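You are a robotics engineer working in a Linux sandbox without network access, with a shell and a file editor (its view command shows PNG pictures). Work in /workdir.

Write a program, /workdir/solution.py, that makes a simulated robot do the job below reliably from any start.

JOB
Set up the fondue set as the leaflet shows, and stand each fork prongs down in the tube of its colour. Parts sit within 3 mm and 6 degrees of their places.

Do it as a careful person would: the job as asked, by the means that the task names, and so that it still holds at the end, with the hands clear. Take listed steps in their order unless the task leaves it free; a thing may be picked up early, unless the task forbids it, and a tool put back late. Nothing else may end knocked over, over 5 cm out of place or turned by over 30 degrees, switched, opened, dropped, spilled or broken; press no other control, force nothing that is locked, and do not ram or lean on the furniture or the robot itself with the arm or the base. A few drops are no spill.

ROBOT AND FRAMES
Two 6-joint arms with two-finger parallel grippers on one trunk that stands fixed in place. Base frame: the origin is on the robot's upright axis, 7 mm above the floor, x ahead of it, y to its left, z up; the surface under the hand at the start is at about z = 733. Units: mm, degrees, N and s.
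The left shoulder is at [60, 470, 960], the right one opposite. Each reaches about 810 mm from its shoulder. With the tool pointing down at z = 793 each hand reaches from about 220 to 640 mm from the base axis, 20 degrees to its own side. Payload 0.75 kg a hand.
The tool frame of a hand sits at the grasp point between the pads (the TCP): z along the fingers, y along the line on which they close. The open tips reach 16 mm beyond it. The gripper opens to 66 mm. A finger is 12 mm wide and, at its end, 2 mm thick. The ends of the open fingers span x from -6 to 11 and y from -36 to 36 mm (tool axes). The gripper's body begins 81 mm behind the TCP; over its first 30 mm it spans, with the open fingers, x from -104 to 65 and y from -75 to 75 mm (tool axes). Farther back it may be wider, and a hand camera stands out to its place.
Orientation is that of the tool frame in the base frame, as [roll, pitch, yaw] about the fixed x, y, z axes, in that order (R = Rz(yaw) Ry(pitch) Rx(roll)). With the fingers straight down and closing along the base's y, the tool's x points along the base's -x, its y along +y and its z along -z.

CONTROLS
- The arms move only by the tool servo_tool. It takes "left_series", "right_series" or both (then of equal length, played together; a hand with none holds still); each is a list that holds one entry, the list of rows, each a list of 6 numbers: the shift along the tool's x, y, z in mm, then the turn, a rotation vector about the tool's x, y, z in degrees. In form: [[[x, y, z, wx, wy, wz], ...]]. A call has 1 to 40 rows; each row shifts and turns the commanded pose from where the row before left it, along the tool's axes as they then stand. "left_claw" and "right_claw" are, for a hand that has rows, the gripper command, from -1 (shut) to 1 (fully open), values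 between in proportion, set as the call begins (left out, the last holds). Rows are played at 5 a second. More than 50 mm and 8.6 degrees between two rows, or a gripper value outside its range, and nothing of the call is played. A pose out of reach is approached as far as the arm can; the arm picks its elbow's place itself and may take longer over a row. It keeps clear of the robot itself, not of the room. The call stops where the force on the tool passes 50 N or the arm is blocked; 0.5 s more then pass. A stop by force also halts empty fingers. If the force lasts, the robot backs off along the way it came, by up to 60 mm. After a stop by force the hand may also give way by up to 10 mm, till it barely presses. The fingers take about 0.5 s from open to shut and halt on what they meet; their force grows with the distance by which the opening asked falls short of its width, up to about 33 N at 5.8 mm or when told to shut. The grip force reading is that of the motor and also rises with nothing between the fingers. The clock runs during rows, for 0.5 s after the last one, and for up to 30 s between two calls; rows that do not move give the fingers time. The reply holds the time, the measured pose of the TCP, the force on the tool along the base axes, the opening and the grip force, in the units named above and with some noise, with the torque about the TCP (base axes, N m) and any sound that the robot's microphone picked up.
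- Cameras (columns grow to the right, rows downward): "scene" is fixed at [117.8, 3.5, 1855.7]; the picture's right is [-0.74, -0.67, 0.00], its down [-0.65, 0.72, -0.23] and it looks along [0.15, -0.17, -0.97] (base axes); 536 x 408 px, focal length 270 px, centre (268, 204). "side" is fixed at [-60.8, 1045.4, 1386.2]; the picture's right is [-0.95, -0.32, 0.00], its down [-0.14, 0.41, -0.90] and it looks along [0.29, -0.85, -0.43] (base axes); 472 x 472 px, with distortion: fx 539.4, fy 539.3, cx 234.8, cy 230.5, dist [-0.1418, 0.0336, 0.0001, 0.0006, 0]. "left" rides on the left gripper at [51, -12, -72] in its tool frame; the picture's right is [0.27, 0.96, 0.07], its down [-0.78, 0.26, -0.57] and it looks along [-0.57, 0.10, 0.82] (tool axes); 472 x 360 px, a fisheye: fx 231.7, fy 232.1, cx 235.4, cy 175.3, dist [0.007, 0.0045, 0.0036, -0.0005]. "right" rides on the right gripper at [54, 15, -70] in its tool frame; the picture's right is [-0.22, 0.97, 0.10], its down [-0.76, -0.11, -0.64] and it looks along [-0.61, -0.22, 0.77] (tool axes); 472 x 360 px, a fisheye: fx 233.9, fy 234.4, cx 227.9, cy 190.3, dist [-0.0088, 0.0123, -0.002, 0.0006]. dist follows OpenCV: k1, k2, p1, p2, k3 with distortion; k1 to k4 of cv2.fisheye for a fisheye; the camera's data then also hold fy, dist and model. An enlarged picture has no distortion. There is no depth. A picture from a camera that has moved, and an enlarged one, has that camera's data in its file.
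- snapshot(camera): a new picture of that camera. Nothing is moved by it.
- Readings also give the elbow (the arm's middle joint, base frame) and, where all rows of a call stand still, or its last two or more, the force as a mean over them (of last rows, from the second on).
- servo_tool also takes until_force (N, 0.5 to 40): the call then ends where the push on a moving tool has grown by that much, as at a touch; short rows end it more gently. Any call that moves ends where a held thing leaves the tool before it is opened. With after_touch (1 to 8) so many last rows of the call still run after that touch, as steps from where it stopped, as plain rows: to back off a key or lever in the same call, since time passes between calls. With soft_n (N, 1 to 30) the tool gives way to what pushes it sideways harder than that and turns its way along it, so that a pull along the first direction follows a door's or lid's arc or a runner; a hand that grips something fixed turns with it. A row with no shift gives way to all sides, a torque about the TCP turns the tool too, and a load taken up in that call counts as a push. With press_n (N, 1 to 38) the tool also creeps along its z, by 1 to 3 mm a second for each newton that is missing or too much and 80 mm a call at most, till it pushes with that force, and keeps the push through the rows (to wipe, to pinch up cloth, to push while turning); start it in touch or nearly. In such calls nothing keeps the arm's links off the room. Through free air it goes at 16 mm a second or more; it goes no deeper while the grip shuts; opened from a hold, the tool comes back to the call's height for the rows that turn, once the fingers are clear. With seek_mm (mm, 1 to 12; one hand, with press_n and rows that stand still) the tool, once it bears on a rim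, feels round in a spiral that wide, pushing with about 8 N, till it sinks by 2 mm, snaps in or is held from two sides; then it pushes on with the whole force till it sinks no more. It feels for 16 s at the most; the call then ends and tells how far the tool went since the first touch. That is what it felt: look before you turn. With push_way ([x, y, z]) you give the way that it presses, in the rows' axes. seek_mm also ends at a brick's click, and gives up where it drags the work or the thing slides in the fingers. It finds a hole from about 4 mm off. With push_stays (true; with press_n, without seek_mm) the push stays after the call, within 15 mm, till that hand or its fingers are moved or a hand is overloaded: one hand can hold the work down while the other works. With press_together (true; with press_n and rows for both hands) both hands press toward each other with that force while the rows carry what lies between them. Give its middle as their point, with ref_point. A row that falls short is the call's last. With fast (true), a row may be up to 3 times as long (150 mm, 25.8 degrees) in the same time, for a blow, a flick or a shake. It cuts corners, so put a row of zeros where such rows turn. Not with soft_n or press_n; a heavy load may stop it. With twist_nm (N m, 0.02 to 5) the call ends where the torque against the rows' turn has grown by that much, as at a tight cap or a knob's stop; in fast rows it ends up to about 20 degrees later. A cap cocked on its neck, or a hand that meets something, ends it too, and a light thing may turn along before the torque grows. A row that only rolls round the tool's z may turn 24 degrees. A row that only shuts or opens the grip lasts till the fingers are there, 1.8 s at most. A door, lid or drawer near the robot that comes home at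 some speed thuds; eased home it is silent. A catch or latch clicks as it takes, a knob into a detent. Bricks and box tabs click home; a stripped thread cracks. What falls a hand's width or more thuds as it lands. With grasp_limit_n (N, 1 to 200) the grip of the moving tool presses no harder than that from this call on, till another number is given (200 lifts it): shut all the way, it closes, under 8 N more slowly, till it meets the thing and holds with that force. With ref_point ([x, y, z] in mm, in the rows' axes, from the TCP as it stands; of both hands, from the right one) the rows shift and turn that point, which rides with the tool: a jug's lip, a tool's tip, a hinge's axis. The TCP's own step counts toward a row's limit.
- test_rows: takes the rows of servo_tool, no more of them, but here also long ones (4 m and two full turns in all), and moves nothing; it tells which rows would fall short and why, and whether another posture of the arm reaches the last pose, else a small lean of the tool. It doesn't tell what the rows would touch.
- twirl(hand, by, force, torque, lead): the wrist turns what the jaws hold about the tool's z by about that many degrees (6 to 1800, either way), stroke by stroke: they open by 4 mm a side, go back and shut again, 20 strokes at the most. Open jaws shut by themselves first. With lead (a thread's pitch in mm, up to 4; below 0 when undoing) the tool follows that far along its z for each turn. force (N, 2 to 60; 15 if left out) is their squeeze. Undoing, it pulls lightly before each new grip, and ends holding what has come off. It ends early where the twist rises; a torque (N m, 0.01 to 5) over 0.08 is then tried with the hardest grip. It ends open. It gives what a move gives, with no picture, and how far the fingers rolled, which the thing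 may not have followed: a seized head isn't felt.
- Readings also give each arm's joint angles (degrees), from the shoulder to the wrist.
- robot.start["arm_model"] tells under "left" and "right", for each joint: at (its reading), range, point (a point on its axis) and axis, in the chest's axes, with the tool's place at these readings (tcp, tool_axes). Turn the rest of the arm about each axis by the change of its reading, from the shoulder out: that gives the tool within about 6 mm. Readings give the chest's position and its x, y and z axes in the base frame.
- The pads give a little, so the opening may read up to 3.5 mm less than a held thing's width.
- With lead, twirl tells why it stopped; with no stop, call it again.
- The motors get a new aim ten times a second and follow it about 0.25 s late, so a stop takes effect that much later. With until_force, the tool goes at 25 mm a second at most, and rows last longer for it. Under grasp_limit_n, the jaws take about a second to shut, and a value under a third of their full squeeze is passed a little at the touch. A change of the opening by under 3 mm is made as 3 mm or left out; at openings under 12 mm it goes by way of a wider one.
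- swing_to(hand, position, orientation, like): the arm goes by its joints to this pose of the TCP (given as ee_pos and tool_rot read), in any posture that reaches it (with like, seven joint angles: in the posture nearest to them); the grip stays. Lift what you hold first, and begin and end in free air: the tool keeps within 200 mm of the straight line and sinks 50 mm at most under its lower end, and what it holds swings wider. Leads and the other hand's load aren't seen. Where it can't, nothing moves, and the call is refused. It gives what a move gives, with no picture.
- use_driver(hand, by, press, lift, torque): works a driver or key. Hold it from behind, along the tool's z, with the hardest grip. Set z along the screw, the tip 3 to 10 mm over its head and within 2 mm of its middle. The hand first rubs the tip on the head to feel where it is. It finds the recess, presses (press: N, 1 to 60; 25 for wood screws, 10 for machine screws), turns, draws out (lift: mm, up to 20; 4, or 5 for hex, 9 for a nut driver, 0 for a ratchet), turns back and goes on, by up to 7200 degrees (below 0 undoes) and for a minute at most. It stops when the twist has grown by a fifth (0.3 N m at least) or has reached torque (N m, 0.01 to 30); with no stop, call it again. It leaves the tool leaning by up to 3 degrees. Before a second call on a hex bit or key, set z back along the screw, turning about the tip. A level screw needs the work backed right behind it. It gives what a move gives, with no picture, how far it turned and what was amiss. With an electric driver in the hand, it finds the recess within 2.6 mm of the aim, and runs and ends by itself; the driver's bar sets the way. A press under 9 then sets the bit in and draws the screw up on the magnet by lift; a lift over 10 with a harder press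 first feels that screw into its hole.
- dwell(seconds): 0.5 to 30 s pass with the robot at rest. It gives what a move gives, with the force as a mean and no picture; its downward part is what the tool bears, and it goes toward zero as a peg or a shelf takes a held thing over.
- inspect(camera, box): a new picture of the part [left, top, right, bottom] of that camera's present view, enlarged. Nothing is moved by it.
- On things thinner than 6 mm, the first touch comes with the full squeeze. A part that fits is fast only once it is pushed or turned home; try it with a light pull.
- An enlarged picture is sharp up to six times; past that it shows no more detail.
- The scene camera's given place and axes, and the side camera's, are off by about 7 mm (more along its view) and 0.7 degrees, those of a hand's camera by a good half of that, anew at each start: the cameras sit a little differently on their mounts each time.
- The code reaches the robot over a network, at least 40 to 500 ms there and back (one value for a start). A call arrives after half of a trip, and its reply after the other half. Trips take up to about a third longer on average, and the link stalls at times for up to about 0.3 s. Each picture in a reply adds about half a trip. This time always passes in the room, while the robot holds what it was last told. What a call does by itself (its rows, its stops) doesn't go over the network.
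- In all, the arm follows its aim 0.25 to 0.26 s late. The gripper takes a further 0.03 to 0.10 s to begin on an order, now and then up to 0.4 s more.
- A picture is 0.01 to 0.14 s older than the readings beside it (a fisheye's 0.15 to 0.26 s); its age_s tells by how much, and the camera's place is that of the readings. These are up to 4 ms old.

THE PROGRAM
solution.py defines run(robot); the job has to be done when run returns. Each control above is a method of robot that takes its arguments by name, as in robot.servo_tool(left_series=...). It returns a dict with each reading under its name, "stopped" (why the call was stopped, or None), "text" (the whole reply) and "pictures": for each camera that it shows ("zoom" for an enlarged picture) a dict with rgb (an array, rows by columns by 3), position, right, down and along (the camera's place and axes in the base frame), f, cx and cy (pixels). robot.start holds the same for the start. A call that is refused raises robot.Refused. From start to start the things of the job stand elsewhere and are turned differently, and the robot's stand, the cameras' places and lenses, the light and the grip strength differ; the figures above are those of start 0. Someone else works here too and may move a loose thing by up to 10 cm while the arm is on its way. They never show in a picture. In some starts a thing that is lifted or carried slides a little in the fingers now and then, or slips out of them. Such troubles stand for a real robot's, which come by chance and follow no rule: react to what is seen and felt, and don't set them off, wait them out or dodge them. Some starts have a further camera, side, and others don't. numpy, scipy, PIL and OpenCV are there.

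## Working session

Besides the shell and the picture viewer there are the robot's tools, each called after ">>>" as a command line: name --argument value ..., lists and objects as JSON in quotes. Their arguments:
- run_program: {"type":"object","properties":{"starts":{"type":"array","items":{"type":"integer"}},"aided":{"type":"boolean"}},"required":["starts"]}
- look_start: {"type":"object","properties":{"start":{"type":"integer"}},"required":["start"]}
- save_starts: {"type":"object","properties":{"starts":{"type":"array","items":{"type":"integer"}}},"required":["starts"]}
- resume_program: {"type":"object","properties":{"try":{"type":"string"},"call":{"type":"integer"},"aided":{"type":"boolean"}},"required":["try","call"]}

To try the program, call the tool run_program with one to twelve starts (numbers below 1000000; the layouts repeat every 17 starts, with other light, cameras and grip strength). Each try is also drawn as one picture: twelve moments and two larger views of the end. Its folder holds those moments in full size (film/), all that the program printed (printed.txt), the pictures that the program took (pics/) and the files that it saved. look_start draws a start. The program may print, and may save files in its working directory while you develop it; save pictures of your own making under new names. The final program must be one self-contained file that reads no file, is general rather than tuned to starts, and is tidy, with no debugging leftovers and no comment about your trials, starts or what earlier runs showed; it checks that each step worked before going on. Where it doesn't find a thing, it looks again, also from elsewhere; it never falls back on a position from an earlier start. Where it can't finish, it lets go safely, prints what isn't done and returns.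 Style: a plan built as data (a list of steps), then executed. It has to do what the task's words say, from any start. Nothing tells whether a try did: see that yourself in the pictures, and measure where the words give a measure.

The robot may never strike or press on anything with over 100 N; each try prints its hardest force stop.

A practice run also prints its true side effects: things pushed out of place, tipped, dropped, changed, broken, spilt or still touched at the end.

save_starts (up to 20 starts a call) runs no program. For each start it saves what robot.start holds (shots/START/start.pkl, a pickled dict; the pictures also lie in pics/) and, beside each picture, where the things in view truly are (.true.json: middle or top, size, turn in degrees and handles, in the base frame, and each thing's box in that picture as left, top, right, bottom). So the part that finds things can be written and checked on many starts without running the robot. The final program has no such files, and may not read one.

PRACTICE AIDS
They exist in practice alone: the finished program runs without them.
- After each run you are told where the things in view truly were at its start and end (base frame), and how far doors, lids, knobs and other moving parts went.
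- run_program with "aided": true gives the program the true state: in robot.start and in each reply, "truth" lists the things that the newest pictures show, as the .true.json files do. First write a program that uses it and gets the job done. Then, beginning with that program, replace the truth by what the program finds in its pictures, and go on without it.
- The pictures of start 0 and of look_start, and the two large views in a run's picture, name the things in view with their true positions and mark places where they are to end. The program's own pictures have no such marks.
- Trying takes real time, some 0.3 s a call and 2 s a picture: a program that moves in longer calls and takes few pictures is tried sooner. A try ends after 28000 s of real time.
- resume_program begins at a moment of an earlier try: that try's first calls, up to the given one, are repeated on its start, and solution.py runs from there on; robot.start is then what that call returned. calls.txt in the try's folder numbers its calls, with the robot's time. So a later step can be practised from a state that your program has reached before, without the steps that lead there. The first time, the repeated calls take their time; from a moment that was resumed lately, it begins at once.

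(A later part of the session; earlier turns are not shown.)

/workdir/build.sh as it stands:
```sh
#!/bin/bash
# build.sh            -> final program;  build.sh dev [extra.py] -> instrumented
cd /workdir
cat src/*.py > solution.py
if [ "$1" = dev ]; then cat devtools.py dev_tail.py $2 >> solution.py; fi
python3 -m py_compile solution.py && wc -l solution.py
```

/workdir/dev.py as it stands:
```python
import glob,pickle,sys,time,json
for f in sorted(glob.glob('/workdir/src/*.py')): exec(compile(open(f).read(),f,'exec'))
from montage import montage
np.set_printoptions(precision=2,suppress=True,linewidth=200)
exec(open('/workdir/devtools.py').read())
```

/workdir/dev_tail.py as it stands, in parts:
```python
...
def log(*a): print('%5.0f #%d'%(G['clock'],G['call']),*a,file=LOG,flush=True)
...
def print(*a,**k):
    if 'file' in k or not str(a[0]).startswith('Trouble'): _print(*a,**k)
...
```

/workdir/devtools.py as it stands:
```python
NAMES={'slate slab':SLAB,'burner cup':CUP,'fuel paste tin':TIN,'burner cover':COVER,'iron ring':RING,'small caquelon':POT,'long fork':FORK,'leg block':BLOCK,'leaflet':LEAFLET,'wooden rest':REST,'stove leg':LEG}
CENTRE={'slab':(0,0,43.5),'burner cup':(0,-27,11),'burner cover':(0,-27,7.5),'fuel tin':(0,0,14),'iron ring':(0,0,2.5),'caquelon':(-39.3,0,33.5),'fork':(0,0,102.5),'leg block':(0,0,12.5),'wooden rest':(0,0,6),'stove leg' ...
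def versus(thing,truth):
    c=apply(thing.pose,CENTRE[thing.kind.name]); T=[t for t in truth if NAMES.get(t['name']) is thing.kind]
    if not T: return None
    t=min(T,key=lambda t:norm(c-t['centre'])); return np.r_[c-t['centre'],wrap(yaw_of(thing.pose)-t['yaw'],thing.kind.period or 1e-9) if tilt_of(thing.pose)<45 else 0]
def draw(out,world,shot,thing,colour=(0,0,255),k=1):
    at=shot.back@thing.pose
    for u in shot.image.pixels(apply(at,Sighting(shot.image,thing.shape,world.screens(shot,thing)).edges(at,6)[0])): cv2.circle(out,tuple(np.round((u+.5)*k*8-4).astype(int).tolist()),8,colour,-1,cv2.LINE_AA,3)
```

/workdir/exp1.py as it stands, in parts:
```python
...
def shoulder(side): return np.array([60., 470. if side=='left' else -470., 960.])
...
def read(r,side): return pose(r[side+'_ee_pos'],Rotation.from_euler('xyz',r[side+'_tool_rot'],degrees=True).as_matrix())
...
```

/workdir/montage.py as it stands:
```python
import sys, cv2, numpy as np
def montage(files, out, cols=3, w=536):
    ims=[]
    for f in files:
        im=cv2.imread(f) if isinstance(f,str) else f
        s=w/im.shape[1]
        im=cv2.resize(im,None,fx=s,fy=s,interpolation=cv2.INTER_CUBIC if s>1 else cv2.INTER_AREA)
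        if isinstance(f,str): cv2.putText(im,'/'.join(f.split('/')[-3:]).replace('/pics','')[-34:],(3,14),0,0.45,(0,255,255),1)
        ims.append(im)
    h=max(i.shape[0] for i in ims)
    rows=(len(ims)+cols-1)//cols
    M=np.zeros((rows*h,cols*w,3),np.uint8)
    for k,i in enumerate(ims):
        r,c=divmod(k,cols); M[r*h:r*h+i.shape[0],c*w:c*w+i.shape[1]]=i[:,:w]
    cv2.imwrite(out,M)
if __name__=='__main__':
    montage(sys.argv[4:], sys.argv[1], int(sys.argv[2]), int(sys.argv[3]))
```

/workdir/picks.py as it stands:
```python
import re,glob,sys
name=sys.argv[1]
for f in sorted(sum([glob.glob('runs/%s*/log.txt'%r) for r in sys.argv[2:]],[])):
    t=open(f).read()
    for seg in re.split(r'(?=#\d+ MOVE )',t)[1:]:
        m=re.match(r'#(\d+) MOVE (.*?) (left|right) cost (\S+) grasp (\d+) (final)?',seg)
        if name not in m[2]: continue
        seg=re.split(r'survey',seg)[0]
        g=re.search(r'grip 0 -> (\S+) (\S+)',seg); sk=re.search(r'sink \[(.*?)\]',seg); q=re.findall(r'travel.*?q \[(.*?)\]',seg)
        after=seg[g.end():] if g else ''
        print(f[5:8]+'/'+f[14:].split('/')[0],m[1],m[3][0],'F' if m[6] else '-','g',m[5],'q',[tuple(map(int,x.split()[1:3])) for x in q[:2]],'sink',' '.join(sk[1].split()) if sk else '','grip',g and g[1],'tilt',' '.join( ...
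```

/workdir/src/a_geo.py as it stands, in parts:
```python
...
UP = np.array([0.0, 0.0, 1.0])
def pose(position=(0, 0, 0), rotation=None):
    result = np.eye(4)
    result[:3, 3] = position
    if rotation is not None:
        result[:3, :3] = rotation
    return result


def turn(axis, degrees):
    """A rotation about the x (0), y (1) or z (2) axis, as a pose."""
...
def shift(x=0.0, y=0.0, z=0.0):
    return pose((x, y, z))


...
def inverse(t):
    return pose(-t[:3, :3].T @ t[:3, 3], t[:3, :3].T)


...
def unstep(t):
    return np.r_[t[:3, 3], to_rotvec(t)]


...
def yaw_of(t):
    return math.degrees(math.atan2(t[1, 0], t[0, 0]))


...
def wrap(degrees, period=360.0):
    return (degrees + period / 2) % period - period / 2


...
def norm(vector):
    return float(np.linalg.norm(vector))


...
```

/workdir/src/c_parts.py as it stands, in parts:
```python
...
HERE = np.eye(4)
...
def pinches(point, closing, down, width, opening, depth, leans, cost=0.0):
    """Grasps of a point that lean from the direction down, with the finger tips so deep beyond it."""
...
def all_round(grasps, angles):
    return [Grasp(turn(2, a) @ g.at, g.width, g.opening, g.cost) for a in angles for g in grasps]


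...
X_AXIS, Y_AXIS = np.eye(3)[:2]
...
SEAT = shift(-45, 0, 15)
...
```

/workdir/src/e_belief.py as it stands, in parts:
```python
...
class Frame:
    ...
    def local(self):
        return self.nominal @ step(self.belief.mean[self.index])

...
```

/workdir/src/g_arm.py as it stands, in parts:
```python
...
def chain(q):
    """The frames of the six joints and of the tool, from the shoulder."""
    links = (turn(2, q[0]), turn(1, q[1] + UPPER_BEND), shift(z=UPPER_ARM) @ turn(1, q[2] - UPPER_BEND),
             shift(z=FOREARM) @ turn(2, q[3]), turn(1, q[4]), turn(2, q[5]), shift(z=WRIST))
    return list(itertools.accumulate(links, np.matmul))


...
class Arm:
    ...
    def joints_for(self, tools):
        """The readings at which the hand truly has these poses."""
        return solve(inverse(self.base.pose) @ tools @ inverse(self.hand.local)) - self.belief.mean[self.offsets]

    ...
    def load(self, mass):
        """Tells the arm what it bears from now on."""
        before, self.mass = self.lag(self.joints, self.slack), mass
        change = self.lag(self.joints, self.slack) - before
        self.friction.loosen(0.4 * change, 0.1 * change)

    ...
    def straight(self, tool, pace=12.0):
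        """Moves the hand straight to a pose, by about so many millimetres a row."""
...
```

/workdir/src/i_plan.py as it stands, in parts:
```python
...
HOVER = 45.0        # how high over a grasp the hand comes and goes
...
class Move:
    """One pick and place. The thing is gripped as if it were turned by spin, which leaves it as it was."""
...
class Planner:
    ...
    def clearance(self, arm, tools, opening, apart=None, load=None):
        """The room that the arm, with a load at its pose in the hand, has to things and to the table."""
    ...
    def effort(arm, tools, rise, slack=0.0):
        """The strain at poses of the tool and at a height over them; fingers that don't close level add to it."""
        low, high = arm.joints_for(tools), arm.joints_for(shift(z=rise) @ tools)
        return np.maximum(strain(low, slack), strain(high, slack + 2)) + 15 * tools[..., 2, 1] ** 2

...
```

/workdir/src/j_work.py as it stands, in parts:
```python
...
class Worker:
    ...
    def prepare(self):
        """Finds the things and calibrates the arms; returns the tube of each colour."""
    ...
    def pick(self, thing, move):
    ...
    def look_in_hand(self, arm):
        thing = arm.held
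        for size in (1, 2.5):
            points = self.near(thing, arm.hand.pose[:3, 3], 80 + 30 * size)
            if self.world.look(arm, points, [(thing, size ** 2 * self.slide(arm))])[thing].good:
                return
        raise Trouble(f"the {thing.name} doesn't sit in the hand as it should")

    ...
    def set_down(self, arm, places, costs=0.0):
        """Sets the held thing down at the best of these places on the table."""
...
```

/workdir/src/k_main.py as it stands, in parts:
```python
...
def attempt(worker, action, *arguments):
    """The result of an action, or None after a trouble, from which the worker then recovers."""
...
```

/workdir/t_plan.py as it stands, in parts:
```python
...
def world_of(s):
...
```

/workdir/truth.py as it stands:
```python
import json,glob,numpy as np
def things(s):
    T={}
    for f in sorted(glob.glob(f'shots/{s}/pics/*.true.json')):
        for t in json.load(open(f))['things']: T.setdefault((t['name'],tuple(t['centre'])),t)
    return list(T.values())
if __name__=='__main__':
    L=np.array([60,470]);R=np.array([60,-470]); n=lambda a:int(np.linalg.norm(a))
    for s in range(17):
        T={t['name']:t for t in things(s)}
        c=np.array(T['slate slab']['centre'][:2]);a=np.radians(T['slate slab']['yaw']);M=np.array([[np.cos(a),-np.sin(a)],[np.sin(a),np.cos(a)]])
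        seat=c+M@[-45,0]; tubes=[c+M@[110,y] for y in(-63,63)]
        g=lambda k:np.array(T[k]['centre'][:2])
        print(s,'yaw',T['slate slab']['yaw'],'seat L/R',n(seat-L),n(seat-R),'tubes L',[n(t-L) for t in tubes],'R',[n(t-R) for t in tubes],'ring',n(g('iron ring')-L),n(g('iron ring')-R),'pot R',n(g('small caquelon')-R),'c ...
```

```bash
cd /workdir && ls runs | tail -15; for d in runs/025*; do echo $d; grep ' X ' $d/log.txt | sed -E 's/^ *[0-9]+ //; s/ +/ /g' | cut -c1-130; done
```

```text
021_start12
021_start16
022_start0
023_start17
024_start0
024_start1
024_start2
024_start3
024_start5
024_start6
024_start7
024_start8
024_start9
025_start2
025_start8
runs/025_start2
#52 X lift q [36.3 73.7] moved [-6.3 -2.7] lag [-3.3 -1.4 -0. 0. ] tau [ 6.1 2.5 -0.1 -0.2] F 13 
#53 X swing 480 None [-26.1 19.2 112.4 36.9 24.5 33.4]
#54 X down q [ 19.2 112.8] moved [0. 0.4] lag [-1.6 -0.2 0.1 -0.3] tau [ 1.2 -1.8 0. -1.1] F 10 
#55 X up q [ 18.5 112.9] moved [-0.7 0.1] lag [-2.9 -0.2 1. -0.2] tau [ 4. -1.3 -0.1 -1.2] F 17 
#56 X up q [ 16.5 112.9] moved [-2. -0.] lag [-2.9 -0.2 0.7 -0.3] tau [ 4.2 -1.6 -0. -1.5] F 19 
#57 X up q [ 14.6 112.8] moved [-1.9 -0.1] lag [-3. -0.1 1. -0.4] tau [ 4.4 -0.7 -0. -1.1] F 17 
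#58 X fold q [ 14.6 115.5] moved [-0. 2.7] lag [-3. 0.2 0.4 -0.2] tau [ 3.6 -2.1 0. -1.9] F 19 
#59 X both q [ 12.4 118.6] moved [-2.1 3.1] lag [-2.8 0.1 0.4 -0.2] tau [ 3.1 -2.9 0.1 -1.8] F 20 
#60 X ext q [ 11.5 116.6] moved [-0.9 -2. ] lag [-2.9 -0.9 0.5 -0.4] tau [ 6.2 4.6 -0.5 1.1] F 13 
#61 X fast q [ 0.8 133.6] moved [-10.7 17. ] lag [-2.2 0.1 0.1 -0.2] tau [ 2.4 -2.7 0. -2. ] F 18 
#62 X swing 560 None [-24.8 28.9 93.2 28. 30.6 -46. ]
#63 X down q [30.5 92.9] moved [ 1.6 -0.3] lag [-0.6 -1. -0.1 0.2] tau [ 0.9 2.7 -0.4 1.6] F 8 
#64 X up q [30.5 93. ] moved [-0. 0.1] lag [-2.6 -1. -0.2 0. ] tau [ 4.6 1.9 -0.5 -0.3] F 10 
#65 X up q [29.2 93. ] moved [-1.3 -0.1] lag [-3.3 -1. 0.6 -0.2] tau [ 7.2 4.2 -0.6 0.4] F 14 
#66 X up q [27.2 92.9] moved [-2. -0.] lag [-3.3 -0.9 0.7 -0.3] tau [ 7.2 4.6 -0.6 0.7] F 14 
#67 X fold q [27.1 94.8] moved [-0.1 1.9] lag [-3.2 0.1 0.6 -0.4] tau [ 2.8 -3.4 -0.1 -2.7] F 21 
#68 X both q [25.1 98.2] moved [-2.1 3.4] lag [-3.2 -0.2 0.1 -0.2] tau [ 2.9 -3.5 -0.1 -2.5] F 22 
#69 X ext q [24.1 95.8] moved [-0.9 -2.4] lag [-3.2 -0.9 1.1 -0.2] tau [ 6.9 4.7 -0.6 0.9] F 13 
#70 X fast q [ 13.7 112.8] moved [-10.5 17. ] lag [-2.7 0.2 0.8 -0.4] tau [ 2.8 -3. -0. -2.4] F 19 
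#71 X swing 610 None [ -24.3 37.8 77.6 23.3 36.6 -129.5]
#72 X down q [39.4 77.1] moved [ 1.6 -0.5] lag [-0.8 -0.7 -0.1 -0.3] tau [ 2.2 5.1 -0.1 2.9] F 16 
#73 X up q [39.3 77. ] moved [-0.1 -0.1] lag [-2.7 -0.6 0.5 -0.2] tau [ 6.2 5.5 -0.4 1.9] F 13 
#74 X up q [38.5 76.8] moved [-0.8 -0.1] lag [-3.9 -0.5 0.5 -0.4] tau [ 6.4 2.3 -0.3 -0.1] F 13 
#75 X up q [36.4 76.8] moved [-2.1 0. ] lag [-3.8 -0.5 0.4 -0.2] tau [ 5.2 0.8 -0.2 -0.9] F 14 
#76 X fold q [36.1 79.5] moved [-0.3 2.7] lag [-3.5 -0.2 0.5 0.1] tau [ 2.6 -3.9 0.1 -3.1] F 24 
#77 X both q [34.1 82.7] moved [-2. 3.1] lag [-3.5 -0.3 -0.2 0.1] tau [ 2.9 -3.9 0.3 -3.1] F 25 
#78 X ext q [33.2 80.7] moved [-0.9 -1.9] lag [-3.6 -1.4 0.1 0.1] tau [ 6.9 3.9 -0.3 0.9] F 12 
#79 X fast q [22.9 97.4] moved [-10.3 16.6] lag [-3.3 -0. 0.3 -0.1] tau [ 2.5 -3.9 0.1 -2.9] F 22 
#80 X swing 650 None [ -24.2 46.2 62. 19.6 42.8 -124.7]
#81 X down q [47.8 61.5] moved [ 1.5 -0.5] lag [-0.8 -0.7 0.1 -0.2] tau [ 0.5 2.1 -0. 1.7] F 8 
#82 X up q [47.7 61.5] moved [-0.1 -0. ] lag [-2.7 -0.7 0.2 -0.2] tau [ 3.3 -0.2 0. -1.1] F 12 
#83 X up q [46.7 61.4] moved [-1. -0.1] lag [-3.7 -0.6 0.4 -0.2] tau [ 4. -1.5 -0.2 -2.4] F 22 
#84 X up q [45.2 61.2] moved [-1.5 -0.2] lag [-4.2 -0.4 0. -0.6] tau [ 6.1 1.7 -0.3 -0.6] F 14 
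#85 X fold q [44.8 63.7] moved [-0.4 2.5] lag [-3.8 0.1 0.3 -0. ] tau [ 3. -3.8 -0. -4.2] F 28 
#86 X both q [42.7 67.3] moved [-2.1 3.6] lag [-3.7 -0.5 0.1 0.3] tau [ 2.6 -4.3 0.1 -3.9] F 29 
#87 X ext q [41.9 64.8] moved [-0.9 -2.5] lag [-3.9 -1. 0.1 -0.2] tau [ 7. 3.6 -0.5 0.4] F 12 
#88 X fast q [31.5 82.1] moved [-10.3 17.3] lag [-3.5 -0.3 -0.4 0. ] tau [ 3.7 -1.9 0.1 -2.5] F 19 
#89 X swing 680 None [ -24. 54.4 46.5 17.6 49.6 -121.7]
#90 X down q [56.3 45.7] moved [ 1.9 -0.8] lag [-1.1 -0.8 0. -0.1] tau [ 3.8 6.4 -0.3 4.4] F 26 
#91 X up q [56.4 45.1] moved [ 0.1 -0.6] lag [-3.1 -0.1 0.3 -0.4] tau [ 1.4 -3.2 0. -3.6] F 26 
#92 X up q [56.3 45.4] moved [-0.1 0.3] lag [-5. -0.4 0.1 -0.1] tau [ 5.1 -1.4 -0.2 -3.6] F 29 
#93 X up q [56.4 45.5] moved [0.1 0.1] lag [0. 0. 0. 0.] tau [-1. -2.6 0.2 -2. ] F 13 row 3 (
#94 X fold q [56.6 47.6] moved [0.2 2.2] lag [-0.2 0.8 0.3 0. ] tau [-1.3 -3.5 -0.1 -2.8] F 16 
#95 X both q [56.1 51.1] moved [-0.4 3.4] lag [-1.8 0.4 0.4 0.3] tau [ 0.1 -5.5 0.1 -4.9] F 32 
#96 X ext q [56. 48.7] moved [-0.2 -2.3] lag [-2.6 -0.3 0.2 -0.2] tau [ 7.8 4.6 -0.5 0.8] F 12 
#97 X fast q [55.5 53. ] moved [-0.4 4.3] lag [0. 0. 0. 0.] tau [ 4.6 6.6 -0.1 4. ] F 22 row 3 (
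runs/025_start8
#53 X lift q [34. 78.2] moved [-6. -2.5] lag [-3.4 -1.2 0. -0.1] tau [ 6.7 4.4 -0.2 1. ] F 12 
#54 X swing 480 None [-25.7 18.9 112.7 37.5 24.1 33. ]
#55 X down q [ 18.8 112.9] moved [-0.1 0.2] lag [-1.2 -0.2 0.2 -0. ] tau [ 1. -1.1 -0. -0.8] F 7 
#56 X up q [ 18.2 112.9] moved [-0.6 0. ] lag [-2.6 -0.2 0.7 -0.2] tau [ 3.1 -2.6 0.2 -1.6] F 19 
#57 X up q [ 16.5 112.8] moved [-1.7 -0.1] lag [-2.9 -0.1 1.1 -0.3] tau [ 4.7 0.7 -0.2 -0.5] F 14 
#58 X up q [ 14.4 113. ] moved [-2.1 0.2] lag [-2.8 -0.3 0.3 -0.2] tau [ 4.3 0.3 -0.1 -0.9] F 14 
#59 X fold q [ 14.3 115.5] moved [-0.1 2.5] lag [-2.7 0.2 0.5 -0.1] tau [ 2.5 -2.9 0.2 -1.8] F 18 
#60 X both q [ 12.3 118.5] moved [-2. 3.] lag [-2.7 0.2 -0.4 -0.2] tau [ 3.3 -2.2 0. -1.9] F 18 
#61 X ext q [ 11.3 116.4] moved [-0.9 -2.2] lag [-2.7 -0.7 0.8 -0.4] tau [ 5.8 4.7 -0.6 1.1] F 13 
#62 X fast q [ 0.5 133.6] moved [-10.8 17.2] lag [-1.9 0.1 0.7 -0.5] tau [ 2.3 -2.4 0.1 -1.5] F 16 
#63 X swing 560 None [-24.7 29.1 93.1 27.6 30.6 -45.6]
#64 X down q [30.6 93. ] moved [ 1.5 -0.1] lag [-0.7 -1.1 0. 0. ] tau [ 2.8 6.3 -0.5 2.8] F 18 
#65 X up q [30.6 92.8] moved [ 0. -0.2] lag [-2.7 -0.8 0.6 -0.2] tau [ 4.5 1.8 -0.3 0.2] F 10 
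#66 X up q [29.1 92.8] moved [-1.5 -0. ] lag [-3.2 -0.8 0.1 -0.3] tau [ 6.2 3.3 -0.6 0.6] F 12 
#67 X up q [27.1 92.8] moved [-2. 0.1] lag [-3.2 -0.9 0.4 -0.3] tau [ 6.7 4.6 -0.7 0.8] F 13 
#68 X fold q [26.9 95.2] moved [-0.2 2.3] lag [-3. -0.2 0.4 -0.2] tau [ 2.3 -3.9 -0. -2.6] F 22 
#69 X both q [24.8 98.3] moved [-2.1 3.2] lag [-2.9 -0.4 0.1 0. ] tau [ 3. -3.5 -0.1 -2.6] F 22 
#70 X ext q [23.9 96. ] moved [-0.9 -2.3] lag [-3. -1. 0.6 -0.2] tau [ 6.6 5. -0.6 1.2] F 13 
#71 X fast q [ 13.4 113. ] moved [-10.6 17. ] lag [-2.5 -0.1 0.5 -0.2] tau [ 2.2 -3.8 -0.1 -2.5] F 20 
#72 X swing 610 None [ -24.4 37.9 77.5 23.4 36.8 -129.7]
#73 X down q [39.4 77.2] moved [ 1.6 -0.3] lag [-0.8 -0.8 0. -0.1] tau [ 1.9 5.5 -0.1 3.1] F 18 
#74 X up q [39.5 77. ] moved [ 0. -0.2] lag [-2.9 -0.7 0.1 -0.3] tau [ 4.6 2.5 -0.4 0.6] F 8 
#75 X up q [38.1 76.9] moved [-1.4 -0. ] lag [-3.5 -0.6 0. -0.2] tau [ 4.9 0.9 -0.3 -0.8] F 13 
#76 X up q [36.2 77. ] moved [-1.9 0.1] lag [-3.6 -0.7 0. -0.3] tau [ 6.7 3.7 -0.3 0.4] F 12 
#77 X fold q [36. 79.6] moved [-0.2 2.5] lag [-3.3 -0.2 -0. 0.2] tau [ 2.9 -3.7 0.2 -3.4] F 24 
#78 X both q [33.9 82.7] moved [-2.1 3.1] lag [-3.2 -0.3 -0. 0.4] tau [ 2.9 -3. 0.1 -2.9] F 21 
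#79 X ext q [33.2 80.1] moved [-0.6 -2.6] lag [-3.6 -0.8 0.2 -0.2] tau [ 7. 4.8 -0.4 1. ] F 13 
#80 X fast q [22.7 97.3] moved [-10.5 17.2] lag [-3.1 0. 0. 0.1] tau [ 2.4 -3.6 0. -3.1] F 20 
#81 X swing 650 None [ -24.3 46.4 61.8 20. 43.1 -125.4]
#82 X down q [47.7 61.5] moved [ 1.3 -0.2] lag [-0.7 -0.7 0.2 -0.3] tau [ 0.5 2.4 -0. 1.9] F 10 
#83 X up q [47.7 61. ] moved [-0. -0.5] lag [-2.7 -0.2 -0. -0.8] tau [ 5.3 6.1 -0.6 2.8] F 17 
#84 X up q [46.8 60.9] moved [-0.9 -0.1] lag [-3.8 -0.2 0.5 -0.4] tau [ 4.5 -0.5 -0.2 -1.8] F 18 
#85 X up q [45. 60.8] moved [-1.8 -0.1] lag [-4.1 -0. 0.1 -0.4] tau [ 5.4 1. -0.2 -1.1] F 15 
#86 X fold q [44.7 63.9] moved [-0.4 3. ] lag [-3.7 -0.1 0. -0.2] tau [ 1.4 -5.1 0.3 -4.3] F 30 
#87 X both q [42.5 67.1] moved [-2.2 3.2] lag [-3.5 -0.3 0.1 0.1] tau [ 2.4 -4.3 0.2 -4. ] F 27 
#88 X ext q [41.7 64.7] moved [-0.7 -2.4] lag [-3.7 -0.9 0.3 -0.3] tau [ 6. 3.2 -0.4 0.6] F 10 
#89 X fast q [31.4 81.6] moved [-10.3 16.9] lag [-3.4 0.2 0.2 -0.1] tau [ 1.8 -4.4 0.2 -3.5] F 23 
#90 X swing 680 None [ -24. 54.6 46.1 17.6 50. -121.8]
#91 X down q [56.2 45.7] moved [ 1.6 -0.5] lag [-1. -0.7 0.2 -0.2] tau [ 2.6 5.1 -0.1 3.8] F 22 
#92 X up q [56.3 45.4] moved [ 0. -0.3] lag [-3. -0.4 0.1 -0.5] tau [ 6.2 5.4 -0.4 2.6] F 14 
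#93 X up q [55.2 45. ] moved [-1.1 -0.4] lag [-4. 0. 0.2 -0.3] tau [ 1.8 -4.4 -0.2 -5. ] F 35 
#94 X up q [53.4 45.4] moved [-1.8 0.4] lag [-4.2 -0.4 0.2 -0.2] tau [ 5.8 1.6 -0.3 -1. ] F 15 
#95 X fold q [53.1 48. ] moved [-0.3 2.6] lag [-3.8 0. 0.1 -0.2] tau [ 0.8 -5.5 -0.1 -5.5] F 36 
#96 X both q [51. 51.1] moved [-2. 3.1] lag [-3.8 -0.1 0.1 -0.1] tau [ 0.5 -5.9 0.1 -5.5] F 35 
#97 X ext q [50.1 48.6] moved [-0.9 -2.5] lag [-3.8 -0.6 0.2 -0.6] tau [ 5.1 1.2 -0.3 -0.9] F 14 
#98 X fast q [40.3 65.1] moved [-9.8 16.6] lag [-4. 0.9 0. -0.5] tau [ 1.8 -4.9 0. -4.7] F 28 
```

```bash
cd /workdir && python3 picks.py ring 01 02 | cut -c1-190; cat t_plan.py
```

```text
020/1 369 l F g 126 q [(52, 63), (52, 48)] sink 0.1 0.3 -0.7 grip 26.7 tilt 0.2 0.4 0.5 0.3 open 26.7 | 
020/1 417 r F g 11 q [(45, 54), (45, 56)] sink -1.2 -1.2 -0.2 grip 25.7 tilt 1.0 0.3 1.3 0.2 open 25.7 | 
020/4 311 l - g 176 q [(49, 61), (51, 64)] sink 0.3 0.6 -0.4 grip 25.9 tilt 1.1 0.0 0.2 open 25.9 | 
020/4 335 r F g 103 q [(37, 88)] sink 0.4 0.3 -0.3 grip 28.3 tilt  open  | held thing left the tool
020/4 357 r F g 130 q [(36, 91), (39, 67)] sink 0.1 0.3 0.3 grip 25.9 tilt 0.1 0.4 0.8 0.1 open 25.9 | 
020/7 420 l - g 27 q [(51, 65)] sink 1.7 0.3 -0.1 grip 25.9 tilt 0.2 open 25.9 | 6 (left hand): the force
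020/7 459 l - g 126 q [(-12, 85)] sink  grip None tilt  open  |  ring isn't where it was
020/7 476 l - g 162 q [(-16, 93)] sink  grip None tilt  open  |  ring isn't where it was
020/7 493 l - g 28 q [(-8, 88)] sink  grip None tilt  open  |  ring isn't where it was
020/7 496 l - g 63 q [(-2, 77)] sink  grip None tilt  open  |  ring isn't where it was
024/0 369 l - g 58 q [(46, 65), (40, 86)] sink 0.4 -0.3 0.5 grip 26.8 tilt 15.0 1.6 0.3 open 26.4 | 
024/0 395 r F g 31 q [(47, 68), (28, 85)] sink 0.9 1.7 -0.1 grip 26.0 tilt 0.5 0.5 0.8 0.2 open 26.0 25.7 | 
024/1 330 l F g 126 q [(51, 66)] sink -0.9 0.2 -0.8 grip 27.1 tilt  open  | held thing left the tool
024/1 352 l F g 171 q [(41, 86), (54, 43)] sink -0.8 0.1 0.3 grip 25.7 tilt 0.1 1.0 1.0 0.3 open 25.7 | 
024/2 443 l F g 63 q [(33, 103)] sink -0.6 0.1 0.7 grip 27.4 tilt  open  | held thing left the tool
024/2 463 l F g 45 q [(39, 93), (54, 48)] sink -0.4 -0. 0.2 grip 26.7 tilt 1.2 0.7 0.7 1.8 open 26.7 | 3 (left hand): the force
024/2 530 l F g 62 q [(37, 96)] sink -0.2 0.9 0.6 grip 26.7 tilt  open  | held thing left the tool
024/2 553 l F g 99 q [(41, 88), (53, 43)] sink -1.6 -0.4 -1.5 grip 25.7 tilt 12.4 6.2 6.9 6.4 open 25.7 | 2 (left hand): the force
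024/2 602 l F g 44 q [(47, 77), (53, 49)] sink -0.9 -0.5 -2.8 grip 28.4 tilt 8.0 1.0 0.5 0.9 open 28.4 | 2 (left hand): the force
024/2 723 l F g 45 q [(47, 75), (54, 47)] sink -0.3 0.8 0.4 grip 27.7 tilt 7.6 1.0 0.4 8.0 open 27.7 | 2 (left hand): the force
024/3 528 l - g 67 q [(36, 87), (45, 76)] sink -1.2 0.7 -1.1 grip 25.6 tilt 0.3 0.4 0.1 open 25.6 | 
024/3 564 r F g 20 q [(46, 71)] sink -0.2 -1. -0.5 grip 25.8 tilt 0.6 open 25.8 | held thing left the tool
024/3 594 l - g 168 q [(49, 67), (44, 81)] sink 0.1 -0.7 -0.8 grip 25.8 tilt 0.6 0.1 0.1 open 25.8 | 
024/3 629 r F g 173 q [(43, 78)] sink -0.6 0.6 0. grip 25.8 tilt 0.9 open 25.8 | held thing left the tool
024/5 412 l F g 108 q [(46, 80), (50, 55)] sink -0.1 -0. 0.3 grip 26.6 tilt 0.3 0.6 1.5 1.3 open 26.6 26.1 25.9 | 
024/6 421 l F g 153 q [(45, 79), (46, 62)] sink 0.2 0. 0.2 grip 25.9 tilt 1.2 0.7 1.1 0.3 open 25.9 | 
024/7 381 l - g 27 q [(52, 64), (56, 64)] sink -1.5 -0.5 -1.9 grip 25.9 tilt 1.7 1.3 0.1 open 25.9 | 8 (left hand): the force
024/7 423 l - g 25 q [(54, 55), (59, 54)] sink 0.6 0.5 0.2 grip 25.9 tilt 2.9 1.2 0.3 open 25.9 | 2 (left hand): the force
024/7 466 l - g 28 q [(55, 52), (56, 63)] sink -0.6 -0.3 -0.3 grip 25.9 tilt 1.5 0.2 0.2 open 25.9 | 
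024/7 496 r F g 55 q [(38, 90), (49, 52)] sink 0.8 -0.9 0.6 grip 25.9 tilt 0.8 0.6 2.3 4.9 open 25.9 | 
024/7 558 r F g 72 q [(49, 51)] sink 1.3 -1. -0.6 grip 28.6 tilt 6.6 open 28.6 |  (right hand): the force
024/8 456 l F g 153 q [(48, 75), (54, 45)] sink -0.4 0.2 -0.4 grip 25.9 tilt 5.0 0.8 0.4 1.7 open 25.9 | 3 (left hand): the force
024/9 301 l - g 25 q [(47, 70), (49, 74)] sink -0.7 1.3 -1.2 grip 25.8 tilt 1.4 0.4 0.2 open 25.6 | 
024/9 326 r F g 67 q [(35, 92), (31, 79)] sink 0.2 -1.1 -0.5 grip 25.8 tilt 0.8 0.5 0.5 0.1 open 25.8 | 
exec(open('dev.py').read())
import truth
def world_of(s):
    st=pickle.load(open(f'shots/{s}/start.pkl','rb'))
    class R: start=st
    w=World(R); T=truth.things(s); z=[t for t in T if t['name']=='slate slab'][0]['foot_top_z'][0]; w.table.nominal=shift(z=z); w.belief.covariance*=1e-3
    free={k.name:[t for t in w.things if t.kind is k] for k in NAMES.values()}
    for t in T:
        k=NAMES.get(t['name'])
        if not k or not free[k.name]: continue
        if k is FORK: P=flat(*t['centre'],t['yaw'])@turn(1,-90)
        else: P=flat(*t['centre'],t['yaw'])
        P=P@shift(*-np.array(CENTRE[k.name])); P[2,3]=z+(6 if k is FORK else 12 if k is RING else 5 if k is LEG else 0)
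        free[k.name].pop().put(w.table,inverse(w.table.pose)@P,np.zeros((6,6)))
    for a in w.arms: a.joints=solve(inverse(a.shoulder)@flat(230,a.sign*680,1080,a.sign*50)@turn(1,180)); a.parked=True
    return w
if __name__=='__main__':
  for s in map(int,sys.argv[1:]):
    w=world_of(s); P=Planner(w); P.mark_ground(); S=w.slab.pose; t0=time.time(); line=''
    for st in make_plan(w,dict(zip(COLOURS,TUBES))):
        out=[]; th=next(p for p in st.parts if not p.seated); th.seated=True; rise=st.depth+25
        if not th.located: line+=' ?'; continue
        for _ in range(3):
            try: m=P.move_for(th,S@st.place,rise)
            except Trouble as e: out.append('NONE'); break
            a=m.arm; q0=a.joints; t1=th.pose@m.spin@m.grasp.at; k=[g is m.grasp for g in th.kind.grasps].index(True); rows=''; target=S@st.place
            try:
                a.opening=a.claw=m.grasp.opening; r=P.route(a,shift(z=HOVER)@t1); a.joints=a.joints_for(shift(z=HOVER)@t1); a.held=th; a.opening=m.grasp.width; a.claw=0; th.put(a.hand,inverse(m.grasp.at),np.zeros((6,6)))
                target=P.place_for(a,m.spot@th.kind.turns,25) if m.spot is not None else P.place_for(a,target@th.kind.turns,rise)
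                r2=P.route(a,shift(z=rise if m.spot is None else 25)@target@m.grasp.at)
            except Trouble as e: rows='NOROUTE'
            t=inverse(m.grasp.at)[:3,3]
            out.append('%s%.0f%s'%(a.side[0],m.cost,rows)+('(%.0f)'%(np.degrees(np.arctan2(t[2]-12,3-t[0])),) if th.kind is FORK and m.spot is None else ''))
            a.held=None; a.joints=q0; th.put(w.table,inverse(w.table.pose)@target,np.zeros((6,6)))
            if m.spot is None: break
        line+=' '+'>'.join(out)
    print(s,S[:2,3].round(),round(yaw_of(S)),line.replace(', ',','),'t%.0f'%(time.time()-t0),flush=True)
```

```bash
cd /workdir && cat dev.py; cat > t_lay.py <<'E'
exec(open('t_plan.py').read().split("if __name__")[0])
for s in range(17):
    w=world_of(s); seat=(w.slab.pose@SEAT)[:3,3]; d=lambda p:'%d/%d'%tuple(norm(p[:2]-a.shoulder[:2,3]) for a in w.arms)
    print(s,'seat',seat[:2].round(),d(seat),'yaw %d'%yaw_of(w.slab.pose),'ring',w.ring.pose[:2,3].round(),d(w.ring.pose[:3,3]),'pot',w.pot.pose[:2,3].round(),d(w.pot.pose[:3,3]))
E
python3 t_lay.py; python3 t_plan.py 0 2 7
```

```text
import glob,pickle,sys,time,json
for f in sorted(glob.glob('/workdir/src/*.py')): exec(compile(open(f).read(),f,'exec'))
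from montage import montage
np.set_printoptions(precision=2,suppress=True,linewidth=200)
exec(open('/workdir/devtools.py').read())
0 seat [ 446. -180.] 482/755 yaw 59 ring [460. 202.] 782/481 pot [ 457. -490.] 397/1039
1 seat [540. -36.] 646/697 yaw -78 ring [573. 199.] 843/580 pot [ 561. -411.] 504/1013
2 seat [550. -42.] 650/708 yaw -77 ring [544. 170.] 802/569 pot [ 634. -408.] 577/1049
3 seat [592. -93.] 651/774 yaw 177 ring [542. 241.] 858/533 pot [ 467. -314.] 435/883
4 seat [ 533. -165.] 562/791 yaw -113 ring [561. 109.] 765/617 pot [ 522. -567.] 472/1135
5 seat [523. -55.] 621/700 yaw -85 ring [562. 226.] 858/558 pot [ 526. -378.] 474/967
6 seat [542.  15.] 683/662 yaw -83 ring [604. 241.] 895/590 pot [ 667. -326.] 623/1001
7 seat [ 647. -118.] 684/830 yaw -107 ring [656. 147.] 857/677 pot [ 592. -466.] 531/1076
8 seat [548. -27.] 659/696 yaw -84 ring [564. 224.] 857/560 pot [ 639. -402.] 583/1046
9 seat [ 499. -134.] 552/746 yaw -38 ring [575.  72.] 747/650 pot [ 560. -495.] 501/1087
10 seat [590. -72.] 662/757 yaw -91 ring [623. 125.] 819/660 pot [ 755. -426.] 696/1133
11 seat [602. -35.] 695/740 yaw -89 ring [548. 250.] 869/535 pot [ 608. -352.] 560/987
12 seat [592. -72.] 664/759 yaw -89 ring [547. 158.] 794/578 pot [ 526. -407.] 469/992
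13 seat [594. -77.] 663/764 yaw -106 ring [646. 162.] 861/662 pot [ 595. -458.] 534/1071
14 seat [582. -46.] 672/733 yaw -168 ring [502. 176.] 782/530 pot [ 587. -402.] 531/1018
15 seat [556.   1.] 683/682 yaw -91 ring [571. 290.] 915/541 pot [ 586. -377.] 533/997
16 seat [563. -85.] 633/749 yaw -108 ring [617. 174.] 851/630 pot [ 589. -406.] 532/1023
0 [ 468. -141.] 60  r2 r2 r0 r1 r1 r0 l7>r2 r0 l3(25) l1(25) l5(1) l1(-0) t9
2 [560. -86.] -77  r1 r2 r0 r3 r1 r0 l4 r0 r5(41) r0(16) l4>r0(8) l4>r0(8) t7
7 [ 634. -161.] -107  r9 r4 r5>r1 r5 r2 r0 l9>r2 r3 l5>r1(25) l5>r0(25) l5>r1(-0) l5>r0(16) t9
```

```bash
cd /workdir && cat > t_lift.py <<'E'
exec(open('dev.py').read())
np.set_printoptions(precision=1)
R=[]
for f in sorted(glob.glob('runs/02[0-4]*/moves.pkl')):
    for m in pickle.load(open(f,'rb')):
        fr=chain(m['q']); wr=norm(fr[4][:2,3]); want=m['goal'][1]-m['q0'][1]; got=m['q'][1]-m['q0'][1]
        if want<-0.3 and (wr>535 and m['held'] in('iron ring','caquelon') or wr>575):
            R.append((f[5:8]+'/'+f[14:].split('/')[0],m['side'][0],m['held'][:4],round(wr),m['q'][1:3].round(),round(want,1),round(got,1),round(m['cmd'][1]-m['q'][1],1),round(norm(m['F'][:3])) if 'F' in m else 0))
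last=None
for r in R:
    if r[:3]!=last: print(); print(*r[:3],end=': '); last=r[:3]; n=0
    n+=1
    if n<9: print('r%d q%d %.1f>%.1f L%.1f F%d;'%(r[3],r[4][0],*r[5:]),end=' ')
E
python3 t_lift.py
```

```text
020/1 r iron: r553 q46 -2.6>-2.3 L-3.8 F0; r549 q45 -0.3>-0.2 L-3.9 F0; 
020/1 r caqu: r539 q40 -1.5>-1.0 L-4.2 F0; r535 q40 -0.7>-0.6 L-4.1 F0; 
020/4 r : r576 q54 -2.3>-2.7 L-2.9 F0; 
020/4 l iron: r550 q51 -4.3>-3.6 L-3.7 F0; 
020/4 r caqu: r555 q49 -3.7>-3.1 L-3.8 F0; 
020/7 r : r584 q60 -3.9>-3.8 L-3.2 F0; 
020/7 r stov: r575 q58 -1.0>-1.0 L-3.5 F0; r578 q59 -0.9>-0.7 L-3.7 F0; 
020/7 l iron: r545 q53 -5.0>-4.3 L-4.0 F0; 
024/0 l iron: r544 q48 -4.3>-4.1 L-3.3 F0; 
024/1 l : r579 q55 -2.4>-2.6 L-2.8 F0; 
024/2 l burn: r579 q62 -1.8>-2.0 L-2.9 F0; 
024/2 l iron: r573 q56 -2.5>-1.7 L-4.7 F0; r573 q56 -0.7>0.1 L-5.3 F0; r572 q56 -0.8>-0.0 L-5.6 F0; r572 q56 -0.8>-0.0 L-6.0 F0; r574 q56 -2.0>-0.2 L-7.2 F0; r578 q56 -0.4>-0.1 L-4.1 F0; r577 q56 -1.0>-0.0 L-4.9 F0; r577 q56 -0.6>-0.0 L-5.0 F0; 
024/5 l iron: r559 q52 -1.1>-1.1 L-3.6 F0; r560 q52 -0.9>-0.5 L-3.9 F0; r560 q52 -0.3>-0.1 L-4.0 F0; r563 q52 -0.9>-1.1 L-3.6 F0; r556 q51 -2.0>-1.7 L-4.0 F0; r552 q50 -0.7>-0.6 L-3.9 F0; 
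024/5 r caqu: r554 q49 -3.7>-2.7 L-4.3 F0; 
024/6 r : r575 q56 -3.9>-3.6 L-3.5 F0; 
024/6 r caqu: r542 q46 -3.7>-3.3 L-4.3 F0; r537 q47 -4.3>-3.9 L-4.2 F0; r543 q42 -4.7>-4.6 L-1.5 F0; 
024/7 r burn: r592 q65 -0.9>-0.9 L-3.4 F0; r588 q64 -3.2>-2.6 L-4.1 F0; 
024/7 r : r585 q60 -3.9>-3.7 L-3.8 F0; 
024/7 l iron: r542 q53 -5.0>-4.2 L-3.9 F0; r565 q59 -4.5>-0.4 L-7.4 F0; r564 q59 -2.0>0.0 L-8.6 F0; r570 q60 -4.4>-0.2 L-7.4 F0; r546 q56 -5.9>-4.1 L-4.5 F0; r560 q59 -0.6>-0.0 L-7.6 F0; r560 q59 -0.3>0.0 L-7.7 F0; r560 q59 -0.4>-0.1 L-7.8 F0; 
024/7 r iron: r568 q53 -2.9>-0.1 L-6.9 F0; 
024/8 l : r588 q62 -3.9>-4.4 L-2.5 F0; 
024/8 r : r578 q56 -3.3>-3.0 L-3.4 F0; 
024/8 l iron: r583 q59 -0.9>-0.1 L-4.3 F0; r581 q57 -2.1>-0.2 L-6.0 F0; 
```

```bash
cd /workdir && cat > x_ring.py <<'E'
def experiment(robot):
    k=Worker(robot); w=k.world; k.prepare(); a=w.arms[1]; r=w.ring
    rng=np.random.default_rng(int(abs(robot.start['left_ee_pos'][0]*1000+robot.start['left_ee_pos'][1]*10)))
    home=r.pose.copy()
    def cycle():
        for _ in range(3000):
            ang=rng.uniform(0,360); lean=rng.choice([-47,-40,-25,0,25,40,47]); depth=rng.choice([1.7,4,7]); sg=rng.integers(2)
            g=all_round(pinches((64,0,2.5),X_AXIS,-UP,28,44,depth,(lean,)),(ang,))[sg]; t=(r.pose@g.at)[None]
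            if k.planner.effort(a,t,HOVER)[0]>3 or norm(chain(a.joints_for(t[0]))[4][:2,3])>510: continue
            ar,ov=k.planner.clearance(a,t,44,r)
            if ar[0]>.2 and ov[0]>-1: break
        g.width=28.5
        log('G ang %.0f lean %d depth %.1f sg %d'%(ang,lean,depth,sg),'abs %.0f'%wrap(ang+yaw_of(r.pose)-[t for t in G['truth'] if t['name']=='iron ring'][0]['yaw']) if any(t['name']=='iron ring' for t in G['truth']) else '')
        k.pick(r,Move(0,a,g,HERE,None)); l0=r.local.copy()
        log('G1',a.opening,unstep(l0@g.at))
        p=a.hand.pose.copy()
        a.straight(shift(0,60,30)@p,26); a.straight(p,26); k.look_in_hand(a)
        log('G2',a.opening,unstep(r.local@g.at))
        k.set_down(a,(home@turn(2,yaw_of(inverse(home)@r.pose)))[None])
    for i in range(14):
        if not r.located: break
        try: cycle()
        except Trouble:
            attempt(k,k.recover); attempt(k,k.look_over)
E
./build.sh dev x_ring.py
```

```text
2219 solution.py
```

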